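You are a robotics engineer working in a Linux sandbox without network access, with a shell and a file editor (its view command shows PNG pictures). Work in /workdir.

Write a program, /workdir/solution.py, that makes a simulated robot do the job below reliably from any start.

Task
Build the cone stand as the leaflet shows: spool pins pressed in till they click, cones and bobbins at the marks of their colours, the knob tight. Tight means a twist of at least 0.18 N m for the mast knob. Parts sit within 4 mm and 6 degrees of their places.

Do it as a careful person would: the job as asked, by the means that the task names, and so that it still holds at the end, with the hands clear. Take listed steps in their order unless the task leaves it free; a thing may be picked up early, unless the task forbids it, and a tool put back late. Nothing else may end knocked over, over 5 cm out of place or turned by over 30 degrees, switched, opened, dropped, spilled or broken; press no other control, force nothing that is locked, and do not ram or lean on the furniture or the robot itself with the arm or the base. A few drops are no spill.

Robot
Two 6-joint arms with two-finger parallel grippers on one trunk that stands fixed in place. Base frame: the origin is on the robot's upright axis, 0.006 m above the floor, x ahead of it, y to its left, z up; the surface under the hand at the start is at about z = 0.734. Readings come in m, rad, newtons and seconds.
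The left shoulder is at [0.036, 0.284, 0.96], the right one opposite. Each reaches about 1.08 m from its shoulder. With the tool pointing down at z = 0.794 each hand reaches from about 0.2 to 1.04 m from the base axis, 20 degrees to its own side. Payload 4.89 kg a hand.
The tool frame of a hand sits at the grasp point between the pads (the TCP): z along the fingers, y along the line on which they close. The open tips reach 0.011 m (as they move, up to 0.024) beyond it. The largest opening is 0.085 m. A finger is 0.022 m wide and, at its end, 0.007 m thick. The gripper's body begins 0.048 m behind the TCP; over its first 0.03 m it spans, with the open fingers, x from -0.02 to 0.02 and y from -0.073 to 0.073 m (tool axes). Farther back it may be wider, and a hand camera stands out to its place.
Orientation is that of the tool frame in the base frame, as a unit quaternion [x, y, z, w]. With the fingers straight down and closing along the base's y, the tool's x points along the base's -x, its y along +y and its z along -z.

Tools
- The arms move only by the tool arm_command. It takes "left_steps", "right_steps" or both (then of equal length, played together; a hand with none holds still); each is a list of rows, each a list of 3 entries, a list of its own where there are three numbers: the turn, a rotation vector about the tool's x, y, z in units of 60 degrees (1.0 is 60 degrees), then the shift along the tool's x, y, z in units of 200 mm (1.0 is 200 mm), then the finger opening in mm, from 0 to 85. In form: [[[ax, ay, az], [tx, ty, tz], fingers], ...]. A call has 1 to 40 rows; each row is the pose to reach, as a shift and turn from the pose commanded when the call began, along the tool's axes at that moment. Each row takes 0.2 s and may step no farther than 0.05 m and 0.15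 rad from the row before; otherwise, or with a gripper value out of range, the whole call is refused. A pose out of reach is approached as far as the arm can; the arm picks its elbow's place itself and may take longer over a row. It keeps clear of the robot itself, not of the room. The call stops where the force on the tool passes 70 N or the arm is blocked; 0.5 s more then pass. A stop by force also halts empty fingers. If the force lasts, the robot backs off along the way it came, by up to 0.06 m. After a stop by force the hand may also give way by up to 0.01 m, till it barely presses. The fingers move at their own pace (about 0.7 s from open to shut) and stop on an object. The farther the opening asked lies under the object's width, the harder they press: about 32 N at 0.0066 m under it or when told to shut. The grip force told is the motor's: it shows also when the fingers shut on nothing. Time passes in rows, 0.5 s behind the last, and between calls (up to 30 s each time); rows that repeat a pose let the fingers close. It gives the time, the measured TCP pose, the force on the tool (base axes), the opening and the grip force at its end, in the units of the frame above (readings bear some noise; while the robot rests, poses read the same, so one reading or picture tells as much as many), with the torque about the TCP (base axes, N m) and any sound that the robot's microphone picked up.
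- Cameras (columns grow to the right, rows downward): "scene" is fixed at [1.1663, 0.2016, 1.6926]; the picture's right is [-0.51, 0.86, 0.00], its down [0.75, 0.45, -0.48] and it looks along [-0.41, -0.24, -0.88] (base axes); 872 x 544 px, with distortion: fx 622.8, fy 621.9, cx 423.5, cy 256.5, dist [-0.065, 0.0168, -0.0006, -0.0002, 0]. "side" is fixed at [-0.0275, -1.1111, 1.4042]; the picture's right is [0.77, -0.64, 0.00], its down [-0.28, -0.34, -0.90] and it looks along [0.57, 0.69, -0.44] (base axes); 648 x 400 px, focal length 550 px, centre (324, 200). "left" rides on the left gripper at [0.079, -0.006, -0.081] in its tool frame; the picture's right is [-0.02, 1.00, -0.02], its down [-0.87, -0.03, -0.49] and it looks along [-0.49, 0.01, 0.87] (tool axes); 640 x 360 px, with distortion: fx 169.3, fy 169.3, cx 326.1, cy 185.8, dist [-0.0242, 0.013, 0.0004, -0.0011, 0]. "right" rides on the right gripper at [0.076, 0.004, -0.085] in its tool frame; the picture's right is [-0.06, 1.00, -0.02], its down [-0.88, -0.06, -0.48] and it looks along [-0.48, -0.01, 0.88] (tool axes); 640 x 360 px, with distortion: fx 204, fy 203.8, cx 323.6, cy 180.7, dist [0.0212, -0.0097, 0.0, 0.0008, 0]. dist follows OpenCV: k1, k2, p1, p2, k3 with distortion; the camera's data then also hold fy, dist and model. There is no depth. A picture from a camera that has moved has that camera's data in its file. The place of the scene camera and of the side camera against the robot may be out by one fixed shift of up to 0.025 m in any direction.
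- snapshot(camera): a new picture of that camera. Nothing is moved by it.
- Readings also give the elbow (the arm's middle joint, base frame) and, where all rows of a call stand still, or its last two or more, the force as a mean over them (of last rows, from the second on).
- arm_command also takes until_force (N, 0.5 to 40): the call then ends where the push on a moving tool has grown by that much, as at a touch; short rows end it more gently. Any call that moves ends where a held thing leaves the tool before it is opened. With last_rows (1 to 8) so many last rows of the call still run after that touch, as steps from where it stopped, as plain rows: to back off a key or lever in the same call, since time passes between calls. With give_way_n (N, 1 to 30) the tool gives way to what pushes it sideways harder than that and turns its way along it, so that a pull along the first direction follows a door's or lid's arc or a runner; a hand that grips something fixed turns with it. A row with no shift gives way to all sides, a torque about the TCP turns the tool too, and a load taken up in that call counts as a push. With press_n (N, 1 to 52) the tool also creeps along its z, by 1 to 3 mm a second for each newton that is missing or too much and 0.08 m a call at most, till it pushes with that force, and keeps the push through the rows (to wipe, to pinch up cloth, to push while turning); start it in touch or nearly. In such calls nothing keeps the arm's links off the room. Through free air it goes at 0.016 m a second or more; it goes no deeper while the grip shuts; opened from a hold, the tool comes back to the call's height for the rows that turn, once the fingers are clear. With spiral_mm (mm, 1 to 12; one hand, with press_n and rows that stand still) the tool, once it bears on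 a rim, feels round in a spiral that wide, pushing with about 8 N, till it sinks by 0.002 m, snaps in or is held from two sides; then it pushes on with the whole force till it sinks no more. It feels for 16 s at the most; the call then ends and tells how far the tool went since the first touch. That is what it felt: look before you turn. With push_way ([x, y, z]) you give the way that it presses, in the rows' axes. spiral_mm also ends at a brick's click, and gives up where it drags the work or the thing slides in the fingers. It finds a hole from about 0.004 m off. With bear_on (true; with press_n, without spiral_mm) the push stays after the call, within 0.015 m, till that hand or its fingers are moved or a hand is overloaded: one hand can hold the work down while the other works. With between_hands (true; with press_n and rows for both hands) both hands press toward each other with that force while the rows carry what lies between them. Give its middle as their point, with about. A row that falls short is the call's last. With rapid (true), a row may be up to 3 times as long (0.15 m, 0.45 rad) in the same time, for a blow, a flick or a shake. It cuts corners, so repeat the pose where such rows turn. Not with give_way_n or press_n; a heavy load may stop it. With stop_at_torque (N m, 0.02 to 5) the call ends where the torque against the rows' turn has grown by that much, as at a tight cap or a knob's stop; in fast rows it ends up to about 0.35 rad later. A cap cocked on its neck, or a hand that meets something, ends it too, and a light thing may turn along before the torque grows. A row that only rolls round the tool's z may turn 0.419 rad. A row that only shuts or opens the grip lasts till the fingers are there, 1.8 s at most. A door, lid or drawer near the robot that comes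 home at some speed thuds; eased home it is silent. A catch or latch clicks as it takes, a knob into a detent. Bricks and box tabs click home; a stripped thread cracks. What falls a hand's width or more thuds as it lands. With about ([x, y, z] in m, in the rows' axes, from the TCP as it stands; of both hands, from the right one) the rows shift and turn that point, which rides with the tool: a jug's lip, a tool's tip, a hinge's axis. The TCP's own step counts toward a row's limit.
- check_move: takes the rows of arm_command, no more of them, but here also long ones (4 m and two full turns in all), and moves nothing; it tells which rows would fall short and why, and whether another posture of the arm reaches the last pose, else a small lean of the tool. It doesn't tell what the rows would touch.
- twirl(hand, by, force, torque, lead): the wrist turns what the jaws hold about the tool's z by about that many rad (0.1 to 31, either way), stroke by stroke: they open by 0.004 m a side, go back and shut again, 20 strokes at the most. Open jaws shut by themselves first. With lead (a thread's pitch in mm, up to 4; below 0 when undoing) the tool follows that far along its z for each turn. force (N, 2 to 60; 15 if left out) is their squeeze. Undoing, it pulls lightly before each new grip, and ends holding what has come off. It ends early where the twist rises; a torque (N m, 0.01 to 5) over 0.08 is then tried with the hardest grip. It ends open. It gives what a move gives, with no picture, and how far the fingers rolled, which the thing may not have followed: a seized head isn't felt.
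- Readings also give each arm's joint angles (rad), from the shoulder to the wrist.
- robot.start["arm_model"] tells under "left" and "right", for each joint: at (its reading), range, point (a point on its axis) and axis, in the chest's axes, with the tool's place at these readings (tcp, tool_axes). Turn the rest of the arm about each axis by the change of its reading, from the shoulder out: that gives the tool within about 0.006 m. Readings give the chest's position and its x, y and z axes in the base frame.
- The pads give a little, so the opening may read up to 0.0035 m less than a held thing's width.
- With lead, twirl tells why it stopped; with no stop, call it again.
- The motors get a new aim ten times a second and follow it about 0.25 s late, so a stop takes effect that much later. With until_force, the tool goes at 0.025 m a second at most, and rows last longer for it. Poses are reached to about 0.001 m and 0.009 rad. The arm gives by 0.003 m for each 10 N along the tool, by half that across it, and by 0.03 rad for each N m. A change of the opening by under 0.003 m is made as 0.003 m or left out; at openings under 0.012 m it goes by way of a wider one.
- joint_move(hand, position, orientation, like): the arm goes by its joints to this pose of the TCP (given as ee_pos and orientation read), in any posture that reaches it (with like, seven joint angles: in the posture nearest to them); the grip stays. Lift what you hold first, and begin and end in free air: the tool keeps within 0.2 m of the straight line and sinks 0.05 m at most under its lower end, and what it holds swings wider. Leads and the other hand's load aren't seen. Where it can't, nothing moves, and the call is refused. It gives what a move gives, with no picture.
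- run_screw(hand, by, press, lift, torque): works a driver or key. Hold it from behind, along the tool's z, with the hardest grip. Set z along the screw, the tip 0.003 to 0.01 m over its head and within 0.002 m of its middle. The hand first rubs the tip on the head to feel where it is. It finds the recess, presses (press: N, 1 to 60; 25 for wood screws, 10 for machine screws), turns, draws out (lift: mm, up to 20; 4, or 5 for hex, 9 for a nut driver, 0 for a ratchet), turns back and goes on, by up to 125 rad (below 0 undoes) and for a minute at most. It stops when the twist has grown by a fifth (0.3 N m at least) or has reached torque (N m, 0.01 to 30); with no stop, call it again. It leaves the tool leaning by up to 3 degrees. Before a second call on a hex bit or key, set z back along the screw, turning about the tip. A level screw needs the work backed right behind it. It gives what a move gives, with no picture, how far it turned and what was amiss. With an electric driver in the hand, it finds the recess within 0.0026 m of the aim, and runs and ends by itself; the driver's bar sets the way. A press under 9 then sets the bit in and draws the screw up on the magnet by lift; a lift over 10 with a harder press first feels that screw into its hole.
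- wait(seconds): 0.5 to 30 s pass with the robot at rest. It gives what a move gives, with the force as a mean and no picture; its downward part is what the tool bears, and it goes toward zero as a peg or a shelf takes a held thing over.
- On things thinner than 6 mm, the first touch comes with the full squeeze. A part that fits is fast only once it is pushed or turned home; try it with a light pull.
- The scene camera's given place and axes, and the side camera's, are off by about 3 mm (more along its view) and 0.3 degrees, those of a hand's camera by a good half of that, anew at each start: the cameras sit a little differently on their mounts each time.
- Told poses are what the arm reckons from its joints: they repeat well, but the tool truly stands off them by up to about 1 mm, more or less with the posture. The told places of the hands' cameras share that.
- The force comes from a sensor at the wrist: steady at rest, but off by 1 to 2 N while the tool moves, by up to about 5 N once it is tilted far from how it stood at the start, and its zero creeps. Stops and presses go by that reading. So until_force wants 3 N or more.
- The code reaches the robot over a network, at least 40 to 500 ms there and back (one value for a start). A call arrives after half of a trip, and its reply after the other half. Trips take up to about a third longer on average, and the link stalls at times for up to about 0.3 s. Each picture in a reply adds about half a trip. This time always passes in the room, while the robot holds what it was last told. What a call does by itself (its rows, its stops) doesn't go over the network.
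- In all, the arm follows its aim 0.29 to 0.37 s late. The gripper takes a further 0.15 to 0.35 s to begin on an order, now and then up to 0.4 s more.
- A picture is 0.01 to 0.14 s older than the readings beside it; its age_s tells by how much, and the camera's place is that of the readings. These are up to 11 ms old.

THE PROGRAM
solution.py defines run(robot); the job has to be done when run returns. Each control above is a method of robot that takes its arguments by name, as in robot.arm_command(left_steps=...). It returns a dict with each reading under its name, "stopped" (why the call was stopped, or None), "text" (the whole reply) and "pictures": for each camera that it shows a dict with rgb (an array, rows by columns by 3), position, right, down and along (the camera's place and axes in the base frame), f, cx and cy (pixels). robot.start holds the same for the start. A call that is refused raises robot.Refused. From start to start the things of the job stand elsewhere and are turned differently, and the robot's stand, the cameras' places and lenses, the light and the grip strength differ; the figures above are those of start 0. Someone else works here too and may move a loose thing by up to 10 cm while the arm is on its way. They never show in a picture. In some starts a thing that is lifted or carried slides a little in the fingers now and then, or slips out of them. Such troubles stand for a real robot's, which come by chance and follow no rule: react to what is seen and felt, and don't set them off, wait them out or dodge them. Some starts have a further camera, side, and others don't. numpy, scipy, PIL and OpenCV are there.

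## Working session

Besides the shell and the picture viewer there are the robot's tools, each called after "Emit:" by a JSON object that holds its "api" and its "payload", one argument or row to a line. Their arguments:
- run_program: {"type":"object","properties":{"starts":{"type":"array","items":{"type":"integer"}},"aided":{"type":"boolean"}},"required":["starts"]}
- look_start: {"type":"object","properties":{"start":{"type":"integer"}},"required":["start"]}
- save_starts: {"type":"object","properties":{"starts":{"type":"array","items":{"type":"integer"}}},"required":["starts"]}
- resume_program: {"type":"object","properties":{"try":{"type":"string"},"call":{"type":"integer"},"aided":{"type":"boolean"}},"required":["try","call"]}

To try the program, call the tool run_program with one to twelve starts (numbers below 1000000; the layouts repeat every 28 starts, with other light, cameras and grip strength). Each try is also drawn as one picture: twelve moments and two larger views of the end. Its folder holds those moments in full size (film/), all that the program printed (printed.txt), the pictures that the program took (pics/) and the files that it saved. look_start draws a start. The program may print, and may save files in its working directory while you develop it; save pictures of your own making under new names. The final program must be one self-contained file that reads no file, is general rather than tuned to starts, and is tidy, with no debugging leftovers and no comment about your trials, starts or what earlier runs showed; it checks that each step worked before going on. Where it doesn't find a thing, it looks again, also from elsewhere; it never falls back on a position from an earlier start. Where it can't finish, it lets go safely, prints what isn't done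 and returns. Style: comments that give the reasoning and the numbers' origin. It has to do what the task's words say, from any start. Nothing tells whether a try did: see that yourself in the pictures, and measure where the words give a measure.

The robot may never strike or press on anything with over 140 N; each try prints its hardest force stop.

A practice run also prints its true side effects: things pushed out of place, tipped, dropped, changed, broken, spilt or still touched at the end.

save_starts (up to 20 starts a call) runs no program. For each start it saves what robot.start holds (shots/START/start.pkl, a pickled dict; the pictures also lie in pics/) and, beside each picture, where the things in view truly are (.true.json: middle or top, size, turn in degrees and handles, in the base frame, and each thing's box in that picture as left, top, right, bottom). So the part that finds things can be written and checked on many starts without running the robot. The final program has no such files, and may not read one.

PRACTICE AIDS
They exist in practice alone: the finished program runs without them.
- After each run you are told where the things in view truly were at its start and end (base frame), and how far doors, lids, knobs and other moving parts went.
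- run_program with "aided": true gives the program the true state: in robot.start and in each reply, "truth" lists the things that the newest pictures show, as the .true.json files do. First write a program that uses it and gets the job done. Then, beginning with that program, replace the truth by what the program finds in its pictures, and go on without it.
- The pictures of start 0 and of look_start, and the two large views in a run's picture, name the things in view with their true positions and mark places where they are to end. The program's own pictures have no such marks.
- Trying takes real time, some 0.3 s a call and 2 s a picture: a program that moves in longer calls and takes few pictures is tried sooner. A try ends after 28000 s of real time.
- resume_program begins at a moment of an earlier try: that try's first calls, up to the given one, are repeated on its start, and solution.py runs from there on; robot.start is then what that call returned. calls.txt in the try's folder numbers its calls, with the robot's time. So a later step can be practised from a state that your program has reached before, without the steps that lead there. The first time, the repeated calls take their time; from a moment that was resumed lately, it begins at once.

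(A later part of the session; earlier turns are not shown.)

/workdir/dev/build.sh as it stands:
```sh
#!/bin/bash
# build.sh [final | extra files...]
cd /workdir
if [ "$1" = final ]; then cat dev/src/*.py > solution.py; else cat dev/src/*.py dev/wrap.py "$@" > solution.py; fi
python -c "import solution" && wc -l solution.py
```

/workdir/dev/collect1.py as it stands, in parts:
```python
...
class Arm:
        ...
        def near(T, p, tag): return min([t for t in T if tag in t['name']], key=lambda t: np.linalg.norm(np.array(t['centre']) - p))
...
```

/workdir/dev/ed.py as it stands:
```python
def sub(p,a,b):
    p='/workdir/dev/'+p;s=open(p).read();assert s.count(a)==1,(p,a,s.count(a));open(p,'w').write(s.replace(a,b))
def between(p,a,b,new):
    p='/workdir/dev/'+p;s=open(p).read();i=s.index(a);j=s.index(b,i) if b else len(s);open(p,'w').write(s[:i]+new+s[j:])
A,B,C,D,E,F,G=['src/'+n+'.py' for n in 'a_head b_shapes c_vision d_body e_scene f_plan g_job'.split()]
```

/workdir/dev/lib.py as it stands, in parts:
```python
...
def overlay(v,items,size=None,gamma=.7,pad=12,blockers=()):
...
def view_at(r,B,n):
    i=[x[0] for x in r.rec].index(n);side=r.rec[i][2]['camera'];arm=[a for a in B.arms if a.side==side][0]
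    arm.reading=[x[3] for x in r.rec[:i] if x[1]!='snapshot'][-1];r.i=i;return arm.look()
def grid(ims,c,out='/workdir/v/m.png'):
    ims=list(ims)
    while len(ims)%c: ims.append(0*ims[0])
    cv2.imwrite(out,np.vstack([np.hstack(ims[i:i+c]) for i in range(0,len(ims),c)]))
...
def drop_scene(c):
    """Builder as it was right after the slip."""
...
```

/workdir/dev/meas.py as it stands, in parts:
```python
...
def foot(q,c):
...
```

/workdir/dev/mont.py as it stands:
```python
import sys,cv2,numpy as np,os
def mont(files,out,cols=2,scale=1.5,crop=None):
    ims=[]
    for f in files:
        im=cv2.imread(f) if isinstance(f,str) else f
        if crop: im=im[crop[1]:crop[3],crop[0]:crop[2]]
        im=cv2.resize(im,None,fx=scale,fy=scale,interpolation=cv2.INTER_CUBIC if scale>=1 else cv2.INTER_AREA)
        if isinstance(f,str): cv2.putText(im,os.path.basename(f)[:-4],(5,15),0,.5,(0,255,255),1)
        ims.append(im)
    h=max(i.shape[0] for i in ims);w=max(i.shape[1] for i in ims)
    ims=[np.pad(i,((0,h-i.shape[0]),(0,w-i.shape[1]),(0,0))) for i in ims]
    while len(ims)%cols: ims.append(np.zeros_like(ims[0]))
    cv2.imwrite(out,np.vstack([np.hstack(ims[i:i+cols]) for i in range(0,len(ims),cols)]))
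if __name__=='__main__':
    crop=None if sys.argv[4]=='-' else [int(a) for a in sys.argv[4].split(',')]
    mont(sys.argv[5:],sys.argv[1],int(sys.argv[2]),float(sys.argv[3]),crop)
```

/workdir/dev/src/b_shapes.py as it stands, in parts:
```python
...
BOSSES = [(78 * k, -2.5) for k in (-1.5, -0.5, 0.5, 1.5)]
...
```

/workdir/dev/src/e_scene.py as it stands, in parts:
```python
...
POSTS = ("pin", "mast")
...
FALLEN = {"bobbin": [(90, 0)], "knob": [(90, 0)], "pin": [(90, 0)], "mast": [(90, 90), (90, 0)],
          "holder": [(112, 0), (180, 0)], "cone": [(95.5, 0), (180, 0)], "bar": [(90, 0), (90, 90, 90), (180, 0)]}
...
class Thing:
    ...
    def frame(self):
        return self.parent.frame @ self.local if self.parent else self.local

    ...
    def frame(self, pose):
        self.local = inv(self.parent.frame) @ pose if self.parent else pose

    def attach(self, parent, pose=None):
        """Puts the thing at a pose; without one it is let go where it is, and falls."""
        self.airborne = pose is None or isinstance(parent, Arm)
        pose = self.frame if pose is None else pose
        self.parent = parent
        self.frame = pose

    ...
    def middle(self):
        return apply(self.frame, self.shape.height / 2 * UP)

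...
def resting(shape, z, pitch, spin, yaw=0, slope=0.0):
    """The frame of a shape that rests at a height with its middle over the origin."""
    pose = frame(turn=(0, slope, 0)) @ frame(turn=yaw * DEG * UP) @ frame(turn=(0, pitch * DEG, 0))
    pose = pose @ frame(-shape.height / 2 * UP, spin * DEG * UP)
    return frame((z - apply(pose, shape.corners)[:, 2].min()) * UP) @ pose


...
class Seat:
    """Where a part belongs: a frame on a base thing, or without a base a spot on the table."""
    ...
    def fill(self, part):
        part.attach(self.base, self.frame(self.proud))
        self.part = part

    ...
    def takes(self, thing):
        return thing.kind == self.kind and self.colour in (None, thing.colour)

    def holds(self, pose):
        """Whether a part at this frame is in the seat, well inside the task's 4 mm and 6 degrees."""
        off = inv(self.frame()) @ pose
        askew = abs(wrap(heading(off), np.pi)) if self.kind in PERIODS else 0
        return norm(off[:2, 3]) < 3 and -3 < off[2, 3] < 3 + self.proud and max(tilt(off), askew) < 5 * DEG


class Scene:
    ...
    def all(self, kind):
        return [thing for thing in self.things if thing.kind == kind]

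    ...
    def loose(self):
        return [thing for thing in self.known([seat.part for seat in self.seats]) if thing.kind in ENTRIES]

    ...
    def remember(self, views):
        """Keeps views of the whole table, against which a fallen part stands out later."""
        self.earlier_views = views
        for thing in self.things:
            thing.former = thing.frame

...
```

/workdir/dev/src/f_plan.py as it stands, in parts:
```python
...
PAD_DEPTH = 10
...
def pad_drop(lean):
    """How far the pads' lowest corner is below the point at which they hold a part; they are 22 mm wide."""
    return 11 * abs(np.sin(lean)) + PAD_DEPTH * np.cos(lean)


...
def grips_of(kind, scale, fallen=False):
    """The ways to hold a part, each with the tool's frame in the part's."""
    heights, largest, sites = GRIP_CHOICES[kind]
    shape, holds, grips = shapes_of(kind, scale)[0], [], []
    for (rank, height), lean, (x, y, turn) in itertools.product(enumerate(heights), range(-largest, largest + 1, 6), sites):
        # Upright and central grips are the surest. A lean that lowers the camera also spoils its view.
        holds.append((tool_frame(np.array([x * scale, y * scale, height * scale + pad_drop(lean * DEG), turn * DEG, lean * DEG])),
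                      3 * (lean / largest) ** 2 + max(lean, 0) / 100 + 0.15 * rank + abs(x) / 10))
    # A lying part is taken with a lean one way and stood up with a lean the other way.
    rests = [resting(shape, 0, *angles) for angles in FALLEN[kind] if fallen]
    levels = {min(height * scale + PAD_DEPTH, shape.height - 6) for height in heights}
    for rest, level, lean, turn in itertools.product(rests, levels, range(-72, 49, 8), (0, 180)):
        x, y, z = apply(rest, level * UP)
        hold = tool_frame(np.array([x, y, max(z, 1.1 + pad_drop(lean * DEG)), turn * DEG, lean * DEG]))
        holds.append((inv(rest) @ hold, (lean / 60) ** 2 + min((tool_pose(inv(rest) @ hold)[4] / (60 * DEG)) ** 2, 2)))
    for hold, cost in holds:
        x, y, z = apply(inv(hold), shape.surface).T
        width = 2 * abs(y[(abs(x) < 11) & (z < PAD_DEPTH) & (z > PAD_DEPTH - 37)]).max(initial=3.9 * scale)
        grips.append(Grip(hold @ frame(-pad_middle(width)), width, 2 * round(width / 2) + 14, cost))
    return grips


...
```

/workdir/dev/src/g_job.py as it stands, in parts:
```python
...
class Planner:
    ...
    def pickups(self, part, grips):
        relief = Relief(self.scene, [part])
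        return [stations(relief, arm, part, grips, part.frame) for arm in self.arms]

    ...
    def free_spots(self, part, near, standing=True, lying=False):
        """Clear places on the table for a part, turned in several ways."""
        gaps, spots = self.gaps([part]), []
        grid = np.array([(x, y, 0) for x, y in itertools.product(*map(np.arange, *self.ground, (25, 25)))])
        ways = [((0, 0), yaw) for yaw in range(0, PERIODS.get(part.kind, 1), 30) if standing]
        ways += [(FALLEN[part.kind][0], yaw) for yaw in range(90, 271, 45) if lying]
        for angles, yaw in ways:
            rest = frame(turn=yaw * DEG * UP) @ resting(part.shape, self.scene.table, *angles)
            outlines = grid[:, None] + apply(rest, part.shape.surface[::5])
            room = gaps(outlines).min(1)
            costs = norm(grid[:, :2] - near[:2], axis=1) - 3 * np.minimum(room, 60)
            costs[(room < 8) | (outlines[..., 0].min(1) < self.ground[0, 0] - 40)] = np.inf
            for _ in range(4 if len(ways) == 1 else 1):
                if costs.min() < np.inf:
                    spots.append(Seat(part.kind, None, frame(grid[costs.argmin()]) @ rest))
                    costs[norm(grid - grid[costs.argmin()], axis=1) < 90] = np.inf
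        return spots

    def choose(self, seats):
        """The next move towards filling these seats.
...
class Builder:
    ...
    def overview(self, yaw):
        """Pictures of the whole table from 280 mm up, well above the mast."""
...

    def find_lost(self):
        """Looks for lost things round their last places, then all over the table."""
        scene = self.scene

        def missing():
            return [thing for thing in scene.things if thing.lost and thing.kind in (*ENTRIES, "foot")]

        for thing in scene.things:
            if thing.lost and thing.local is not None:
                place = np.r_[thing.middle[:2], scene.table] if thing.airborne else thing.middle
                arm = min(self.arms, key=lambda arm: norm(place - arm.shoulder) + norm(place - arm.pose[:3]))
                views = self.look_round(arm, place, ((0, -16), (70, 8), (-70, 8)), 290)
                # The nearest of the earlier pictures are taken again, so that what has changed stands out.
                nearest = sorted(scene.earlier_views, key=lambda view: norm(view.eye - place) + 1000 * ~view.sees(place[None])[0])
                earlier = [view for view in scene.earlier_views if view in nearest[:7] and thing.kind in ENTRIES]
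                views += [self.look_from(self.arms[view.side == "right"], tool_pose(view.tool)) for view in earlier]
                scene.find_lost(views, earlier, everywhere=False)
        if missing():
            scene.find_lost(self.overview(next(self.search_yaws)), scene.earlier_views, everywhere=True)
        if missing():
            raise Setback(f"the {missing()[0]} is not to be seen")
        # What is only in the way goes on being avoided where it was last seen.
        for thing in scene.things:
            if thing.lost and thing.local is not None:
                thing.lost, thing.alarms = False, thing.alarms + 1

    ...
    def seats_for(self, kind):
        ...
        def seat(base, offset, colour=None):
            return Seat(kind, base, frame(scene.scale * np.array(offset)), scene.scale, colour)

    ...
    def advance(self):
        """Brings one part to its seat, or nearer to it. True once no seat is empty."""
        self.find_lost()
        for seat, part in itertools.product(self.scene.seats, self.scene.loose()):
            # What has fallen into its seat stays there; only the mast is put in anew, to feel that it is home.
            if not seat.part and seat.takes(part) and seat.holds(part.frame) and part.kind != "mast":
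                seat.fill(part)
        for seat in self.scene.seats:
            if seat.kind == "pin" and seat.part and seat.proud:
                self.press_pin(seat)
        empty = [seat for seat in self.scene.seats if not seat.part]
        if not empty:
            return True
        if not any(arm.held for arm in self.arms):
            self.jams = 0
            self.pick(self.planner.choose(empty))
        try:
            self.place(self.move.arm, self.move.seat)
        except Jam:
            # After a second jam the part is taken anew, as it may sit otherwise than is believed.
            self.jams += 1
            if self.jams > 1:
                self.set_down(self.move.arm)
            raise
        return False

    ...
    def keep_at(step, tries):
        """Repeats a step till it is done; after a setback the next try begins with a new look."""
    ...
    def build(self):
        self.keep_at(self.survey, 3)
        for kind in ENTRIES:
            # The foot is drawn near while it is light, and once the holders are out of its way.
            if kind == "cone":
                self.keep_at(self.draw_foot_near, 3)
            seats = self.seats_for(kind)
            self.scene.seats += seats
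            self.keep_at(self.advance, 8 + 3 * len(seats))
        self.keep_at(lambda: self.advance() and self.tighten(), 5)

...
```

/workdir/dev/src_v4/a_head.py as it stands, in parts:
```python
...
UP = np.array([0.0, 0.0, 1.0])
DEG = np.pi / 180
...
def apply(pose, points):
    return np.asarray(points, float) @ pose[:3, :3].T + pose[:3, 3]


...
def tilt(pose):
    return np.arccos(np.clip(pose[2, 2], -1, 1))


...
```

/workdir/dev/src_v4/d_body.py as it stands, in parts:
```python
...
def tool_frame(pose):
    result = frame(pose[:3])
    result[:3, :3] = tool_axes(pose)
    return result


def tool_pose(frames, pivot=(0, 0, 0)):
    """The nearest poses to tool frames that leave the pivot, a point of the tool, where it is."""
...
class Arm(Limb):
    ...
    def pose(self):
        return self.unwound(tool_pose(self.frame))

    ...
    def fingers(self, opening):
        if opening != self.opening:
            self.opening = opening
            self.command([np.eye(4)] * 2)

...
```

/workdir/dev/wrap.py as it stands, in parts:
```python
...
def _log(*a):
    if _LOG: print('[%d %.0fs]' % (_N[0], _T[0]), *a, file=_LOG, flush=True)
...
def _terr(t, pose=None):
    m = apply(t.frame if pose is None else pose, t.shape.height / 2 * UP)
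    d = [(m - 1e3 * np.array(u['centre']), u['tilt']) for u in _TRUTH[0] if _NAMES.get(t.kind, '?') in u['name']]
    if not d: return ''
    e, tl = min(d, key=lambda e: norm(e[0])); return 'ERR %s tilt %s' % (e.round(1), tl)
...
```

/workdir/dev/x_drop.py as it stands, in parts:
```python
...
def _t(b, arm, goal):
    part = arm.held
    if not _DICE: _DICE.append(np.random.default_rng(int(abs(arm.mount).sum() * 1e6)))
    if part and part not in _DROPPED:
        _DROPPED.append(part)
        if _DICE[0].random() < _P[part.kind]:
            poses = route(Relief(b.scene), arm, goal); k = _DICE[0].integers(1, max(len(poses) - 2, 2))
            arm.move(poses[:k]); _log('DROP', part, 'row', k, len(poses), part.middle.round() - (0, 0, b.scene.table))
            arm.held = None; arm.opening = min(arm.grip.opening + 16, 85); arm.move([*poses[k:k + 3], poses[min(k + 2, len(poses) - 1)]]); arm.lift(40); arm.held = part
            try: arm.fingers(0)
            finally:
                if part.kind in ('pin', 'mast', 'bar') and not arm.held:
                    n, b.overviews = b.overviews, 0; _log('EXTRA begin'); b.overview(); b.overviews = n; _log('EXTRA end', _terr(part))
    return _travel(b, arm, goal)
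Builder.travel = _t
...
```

```bash
cd /workdir && export OMP_NUM_THREADS=1; python - <<'E'
exec(open('/workdir/dev/ed.py').read())
sub(G,'''            # What has fallen into its seat stays there; only the mast is put in anew, to feel that it is home.
            if not seat.part and seat.takes(part) and seat.holds(part.frame) and part.kind != "mast":''','''            # What has fallen into its seat stays there. Only the fingers can tell for the faint
            # mast and for a bobbin, whose empty mark looks much like it; these are put in anew.
            if not seat.part and seat.takes(part) and seat.holds(part.frame) and part.kind not in ("bobbin", "mast"):''')
sub(G,'''                self.keep_at(self.draw_foot_near, 3)
''','''                self.keep_at(self.draw_foot_near, 3)
            # By now the first pictures are too old to show up a fallen mast or bar.
            if kind == "mast":
                self.keep_at(self.renew_overview, 3)
''')
sub(G,'''    def find_lost(self):''','''    def renew_overview(self):
        self.find_lost()
        self.scene.remember(self.overview(0))
        return True

    def find_lost(self):''')
sub('x_drop.py','''            try: arm.fingers(0)
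            finally:
                if part.kind in ('pin', 'mast', 'bar') and not arm.held:
                    n, b.overviews = b.overviews, 0; _log('EXTRA begin'); b.overview(); b.overviews = n; _log('EXTRA end', _terr(part))
''','''            arm.fingers(0)
''')
E
cat > dev/fallplan.py <<'E'
# offline: plans the moves that bring each dropped part of the dataset home
exec(open('/workdir/dev/lib.py').read())
from multiprocessing import Pool
C=pickle.load(open('/workdir/dev/drops.pkl','rb'))
def go(i):
    c=C[i];r,B,t=drop_scene(c);S=B.scene
    if c.get('pose') is None: return None
    t.attach(None,c['pose']);t.lost=False;out=['%d %s t%.0f low%.1f (%.0f,%.0f):'%(i,t.kind,tilt(t.frame)/DEG,apply(t.frame,t.shape.corners)[:,2].min()-S.table,*t.middle[:2])];t0=time.process_time()
    for o in S.loose():
        if o is not t and o.kind==t.kind and t.kind in('pin','holder'): o.kind='x'+o.kind
    for k in range(6):
        try: m=B.planner.choose([s for s in S.seats if not s.part and s.takes(t)])
        except Setback as e: out.append('FAIL');break
        P=m.seat.frame();out.append('%s%s c%.1f l%.0f>%s'%('' if m.part is t else 'CLEAR '+str(m.part)+' ',m.arm.side[0],m.cost,m.pose[4]/DEG,'seat' if m.seat.base else 't%.0f'%(tilt(P)/DEG)))
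        if m.seat.base: break
        m.part.attach(None,P)
    return ' '.join(out)+' cpu %.0f'%(time.process_time()-t0)
I=[i for k in sys.argv[1:] for i,c in enumerate(C) if k in (c['kind'],str(i))]
with Pool(2) as p:
    for x in p.imap(go,I):
        if x: print(x,flush=True)
E
timeout 570 python dev/fallplan.py bar mast pin holder 17 57 36 43 44 68
```

```text
8 bar t92 low-1.0 (806,234): CLEAR green cone l c0.0 l0>t0 CLEAR blue cone l c0.0 l-0>t0 FAIL cpu 28
38 bar t1 low0.1 (765,222): l c0.4 l12>seat cpu 1multiprocessing.pool.RemoteTraceback: 
"""
Traceback (most recent call last):
  File "/workdir/dev/fallplan.py", line 12, in go
    try: m=B.planner.choose([s for s in S.seats if not s.part and s.takes(t)])
           ~~~~~~~~~~~~~~~~^^^^^^^^^^^^^^^^^^^^^^^^^^^^^^^^^^^^^^^^^^^^^^^^^^^
  File "/workdir/dev/src/g_job.py", line 82, in choose
    move = self.clearing_move([part.middle for part in parts] + [seat.frame()[:3, 3] for seat in seats])
  File "/workdir/dev/src/g_job.py", line 110, in clearing_move
    for part in sorted(self.scene.loose(), key=distance):
                ~~~~~~^^^^^^^^^^^^^^^^^^^^^^^^^^^^^^^^^^
  File "/workdir/dev/src/g_job.py", line 108, in distance
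    return min(norm((part.middle - place)[:2]) or np.inf for place in places)
ValueError: min() iterable argument is empty
"""

The above exception was the direct cause of the following exception:

Traceback (most recent call last):
  File "/workdir/dev/fallplan.py", line 20, in <module>
    for x in p.imap(go,I):
             ~~~~~~^^^^^^
ValueError: min() iterable argument is empty
```

```bash
cd /workdir && export OMP_NUM_THREADS=1; python - <<'E'
exec(open('/workdir/dev/ed.py').read())
between(F,'    # A lying part is taken with a lean one way','    for hold, cost in holds:','''    # A lying part is taken with a lean one way and stood up with a lean the other way. The pads go as low
    # as they can, or a little less where the part is seen too deep in what it lies on.
    rests = [resting(shape, 0, *angles) for angles in FALLEN[kind] if fallen]
    levels = {min(height * scale + PAD_DEPTH, shape.height - 6) for height in heights}
    for rest, level, lean, turn in itertools.product(rests, levels, range(-72, 49, 8), (0, 180)):
        x, y, z = apply(rest, level * UP)
        for rank, height in enumerate(sorted({max(z, gap + pad_drop(lean * DEG)) for gap in (1.1, 2.6)})):
            hold = inv(rest) @ tool_frame(np.array([x, y, height, turn * DEG, lean * DEG]))
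            holds.append((hold, 2 * rank + (lean / 60) ** 2 + min((tool_pose(hold)[4] / (60 * DEG)) ** 2, 2)))
''')
sub('fallplan.py',"    for k in range(6):\n","""    if not [s for s in S.seats if not s.part and s.takes(t)]:
        if t.kind!='bar': return None
        m,=S.all('mast');S.seats+=B.seats_for('mast');S.seats[-1].fill(m);m.lost=False;S.seats+=B.seats_for('bar')
    if t.kind in('mast','bar'):
        for o,at in zip(S.all('cone'),BOSSES): o.attach(S.foot,S.foot.frame@frame(S.scale*np.r_[at,34]));S.seats.append(Seat('cone',S.foot,o.local));S.seats[-1].part=o
        S.things=[o for o in S.things if o not in S.loose() or o.kind in('mast','bar','knob')]
    for k in range(6):
""")
E
timeout 580 python dev/fallplan.py bar mast pin holder 17 57 36 43 44 68
```

```text
8 bar t92 low-1.0 (806,234): l c6.7 l-16>t90 r c0.7 l72>seat cpu 13
38 bar t1 low0.1 (765,222): l c0.4 l12>seat cpu 2
53 bar t176 low-1.3 (704,383): l c6.1 l-28>t90 r c1.7 l40>seat cpu 13
62 bar t106 low2.1 (828,167): CLEAR knob r c0.0 l0>t0 FAIL cpu 19
69 bar t174 low-2.5 (909,177): l c9.8 l-26>t90 r c1.3 l48>seat cpu 12
7 mast t0 low0.0 (900,-248): r c0.1 l6>seat cpu 1
16 mast t90 low14.0 (945,-9): FAIL cpu 7
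20 mast t0 low14.0 (912,-233): r c0.2 l6>seat cpu 1
26 mast t96 low-0.4 (944,-284): r c5.4 l10>t90 r c1.2 l-40>seat cpu 9
37 mast t0 low-0.2 (819,-291): r c0.1 l0>seat cpu 1
45 mast t0 low14.1 (886,45): l c0.5 l18>seat cpu 1
48 mast t91 low-5.8 (1083,-353): FAIL cpu 6
56 mast t90 low-0.6 (982,114): FAIL cpu 7
1 pin t1 low29.0 (828,-228): r c0.0 l0>seat cpu 2
2 pin t0 low24.8 (919,-336): r c0.0 l-0>seat cpu 2
18 pin t90 low0.1 (885,-371): r c1.5 l-40>seat cpu 3
29 pin t105 low15.3 (928,-86): r c1.3 l-47>seat cpu 6
30 pin t0 low0.0 (877,-193): r c0.5 l-18>seat cpu 2
39 pin t1 low26.8 (808,152): l c0.0 l0>seat cpu 2
40 pin t91 low13.9 (863,122): l c2.8 l33>seat cpu 5
41 pin t177 low14.6 (810,153): l c0.0 l-2>seat cpu 5
46 pin t69 low13.8 (860,-73): r c1.2 l-27>seat cpu 3
50 pin t105 low14.5 (880,26): r c1.2 l33>seat cpu 5
51 pin t103 low14.3 (883,37): r c1.2 l35>seat cpu 5
58 pin t1 low25.7 (817,-45): r c0.0 l1>seat cpu 2
61 pin t179 low13.9 (793,-116): r c0.0 l-0>seat cpu 3
65 pin t90 low13.4 (836,24): CLEAR holder l c0.0 l0>t0 FAIL cpu 52
66 pin t90 low0.2 (969,271): l c5.8 l8>t90 r c1.2 l-40>seat cpu 18
67 pin t89 low28.6 (816,133): r c1.2 l-47>seat cpu 6
6 holder t0 low-0.1 (766,-449): r c1.8 l0>seat cpu 1
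14 holder t26 low0.7 (818,-70): l c0.3 l14>seat cpu 2
15 holder t112 low-0.2 (891,-548): FAIL cpu 7
24 holder t0 low0.5 (710,-408): r c0.0 l0>seat cpu 1
25 holder t4 low0.7 (777,-541): r c0.0 l4>seat cpu 1
33 holder t0 low-0.0 (701,-272): r c0.6 l18>seat cpu 2
34 holder t113 low-1.0 (720,-111): CLEAR knob r c1.6 l0>t0 r c6.4 l-9>t112 r c2.3 l-48>seat cpu 25
47 holder t22 low13.1 (845,-89): r c2.0 l27>seat cpu 1
54 holder t0 low13.7 (814,-113): r c0.1 l6>seat cpu 1
55 holder t0 low-0.7 (684,-240): r c1.9 l6>seat cpu 1
17 bobbin t91 low-0.2 (715,-118): CLEAR holder r c0.0 l0>t0 CLEAR knob r c0.0 l0>t0 CLEAR holder r c0.0 l0>t0 FAIL cpu 15
57 bobbin t90 low-0.1 (746,39): CLEAR knob l c1.3 l0>t0 CLEAR red cone l c0.1 l0>t0 FAIL cpu 10
36 cone t93 low-2.1 (644,301): l c1.4 l-38>seat cpu 1
43 cone t94 low-2.5 (1054,320): FAIL cpu 4
44 cone t94 low-2.0 (679,264): CLEAR blue cone l c0.0 l0>t0 l c1.3 l-46>seat cpu 8
68 cone t91 low-2.1 (622,-22): l c1.3 l-36>seat cpu 1
```

```bash
cd /workdir && export OMP_NUM_THREADS=1; python - <<'E'
exec(open('/workdir/dev/ed.py').read())
sub(F,'''    levels = {min(height * scale + PAD_DEPTH, shape.height - 6) for height in heights}
''','''    levels = [6 * scale] if kind == "bar" else [height * scale + pad_drop(45 * DEG) for height in heights]
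''')
E
cat > /tmp/d1.py <<'E'
exec(open('/workdir/dev/lib.py').read())
C=pickle.load(open('/workdir/dev/drops.pkl','rb'));ims=[]
for i in (15,56,16,48,65,43):
    c=C[i];r,B,t=drop_scene(c);S=B.scene;t.attach(None,c['pose']);t.lost=False
    t.frame=frame(max(S.table-apply(t.frame,t.shape.corners)[:,2].min(),0)*UP)@t.frame
    G=grips_of(t.kind,S.scale,True);pk=B.planner.pickups(t,G);sp=B.planner.free_spots(t,np.array([B.planner.ground[0,0]+80,0]),t.kind not in POSTS,True)
    print(i,t.kind,t.middle,t.frame[:3,2],'pick',[(round(c.min(),1),sorted(set((p[c<100,4]/DEG).round().astype(int).tolist()))) for c,p in pk],len(sp),'leaflet',S.all('leaflet')[0].frame[:2,3])
    v=view_at(r,B,c['close'][1]);ims.append(overlay(v,[(t.shape,t.frame)],(420,300),pad=50))
grid(ims,3)
E
python /tmp/d1.py; timeout 300 python dev/fallplan.py 17 57 34 18 29 36
```

```text
15 holder [ 890.82 -547.52  753.43] [ 0.87  0.33 -0.37] pick [(np.float64(200.0), []), (np.float64(0.0), [-56, -52, -48, -44, -40, -36, -32, -28, -24, -20, -16, -8, 0, 4, 8, 12, 16, 20, 24, 28, 32, 36, 40, 44, 48])] 6 leaflet [1035.47 -194.21]
56 mast [982.32 114.48 754.13] [-0.  1. -0.] pick [(np.float64(200.0), []), (np.float64(200.0), [])] 5 leaflet [1020.06   86.02]
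16 mast [944.68  -9.18 757.52] [ 0.15  0.99 -0.  ] pick [(np.float64(200.0), []), (np.float64(200.0), [])] 5 leaflet [1035.47 -194.21]
48 mast [1082.83 -352.67  746.81] [ 0.98  0.19 -0.01] pick [(np.float64(200.0), []), (np.float64(0.1), [-55, -47, -39, 39])] 5 leaflet [1057.98  -59.48]
65 pin [835.97  23.59 748.33] [-0.3   0.96  0.  ] pick [(np.float64(101.5), []), (np.float64(101.6), [])] 5 leaflet [1021.08   15.8 ]
43 cone [1053.62  319.86  760.8 ] [ 0.57  0.82 -0.07] pick [(np.float64(200.0), []), (np.float64(200.0), [])] 6 leaflet [1069.24  -38.61]
17 bobbin t91 low-0.2 (715,-118): r c4.6 l-23>t90 r c1.2 l40>seat cpu 3
57 bobbin t90 low-0.1 (746,39): CLEAR knob l c1.3 l0>t0 CLEAR red cone l c0.1 l0>t0 FAIL cpu 12
34 holder t113 low-1.0 (720,-111): CLEAR knob r c1.6 l0>t0 l c6.4 l-9>t112 r c2.3 l-48>seat cpu 24
18 pin t90 low0.1 (885,-371): r c1.5 l-40>seat cpu 3
29 pin t105 low15.3 (928,-86): r c1.3 l-47>seat cpu 5
36 cone t93 low-2.1 (644,301): l c1.4 l-38>seat cpu 1
```

View /workdir/v/m.png

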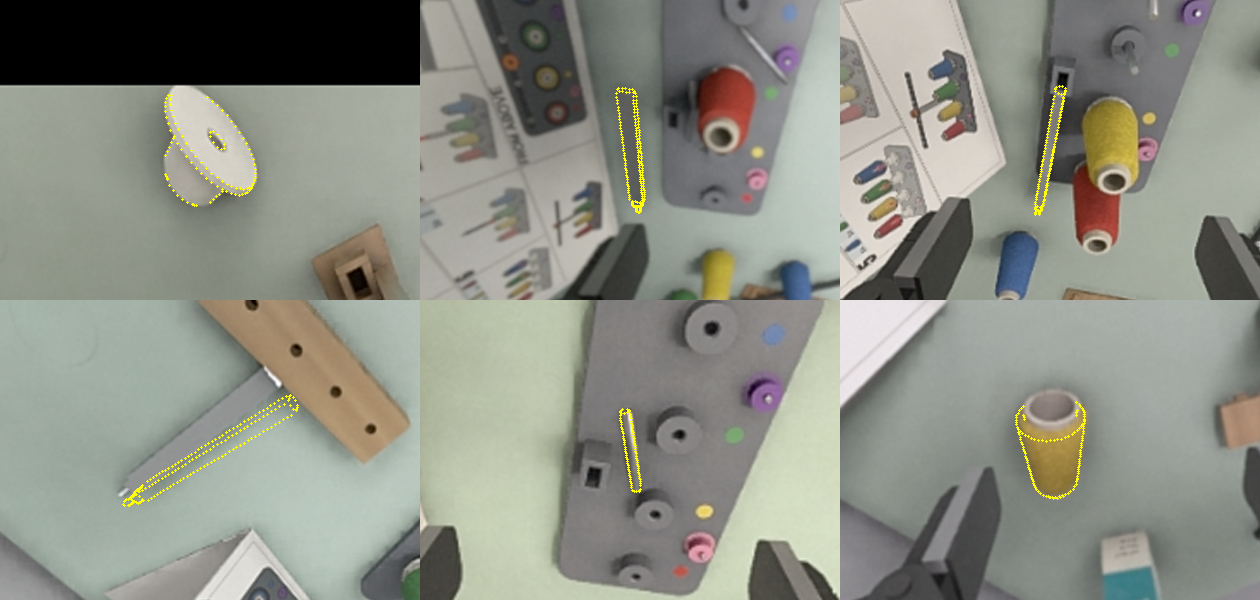

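```bash
cd /workdir && export OMP_NUM_THREADS=1; python - <<'E'
exec(open('/workdir/dev/ed.py').read())
sub(G,'''            costs = norm(grid[:, :2] - near[:2], axis=1) - 3 * np.minimum(room, 60)
''','''            # A hand that leans far over wants much more room than an upright one.
            costs = norm(grid[:, :2] - near[:2], axis=1) - 3 * np.minimum(room, 120 if lying else 60)
''')
sub(G,'for _ in range(4 if len(ways) == 1 else 1):','for _ in range(2 if angles[0] or yaw else 4):')
E
timeout 500 python dev/fallplan.py 15 34 17 26 66 8 53
dev/build.sh dev/x_drop.py
```

```text
15 holder t112 low-0.2 (891,-548): r c6.2 l-0>t112 r c2.1 l-56>seat cpu 14
34 holder t113 low-1.0 (720,-111): CLEAR knob r c1.6 l0>t0 r c6.3 l-9>t112 r c2.2 l-56>seat cpu 38
17 bobbin t91 low-0.2 (715,-118): r c4.6 l-23>t90 r c1.2 l-48>seat cpu 5
26 mast t96 low-0.4 (944,-284): r c5.4 l10>t90 l c1.2 l-48>seat cpu 10
66 pin t90 low0.2 (969,271): l c5.9 l-8>t90 l c1.1 l-48>seat cpu 16
8 bar t92 low-1.0 (806,234): l c6.7 l-16>t90 r c0.7 l72>seat cpu 13
53 bar t176 low-1.3 (704,383): l c5.8 l28>t90 l c1.6 l40>seat cpu 12
2309 solution.py
```

```bash
cd /workdir && dev/build.sh; pgrep -fa python | head
```

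```text
2273 solution.py
```

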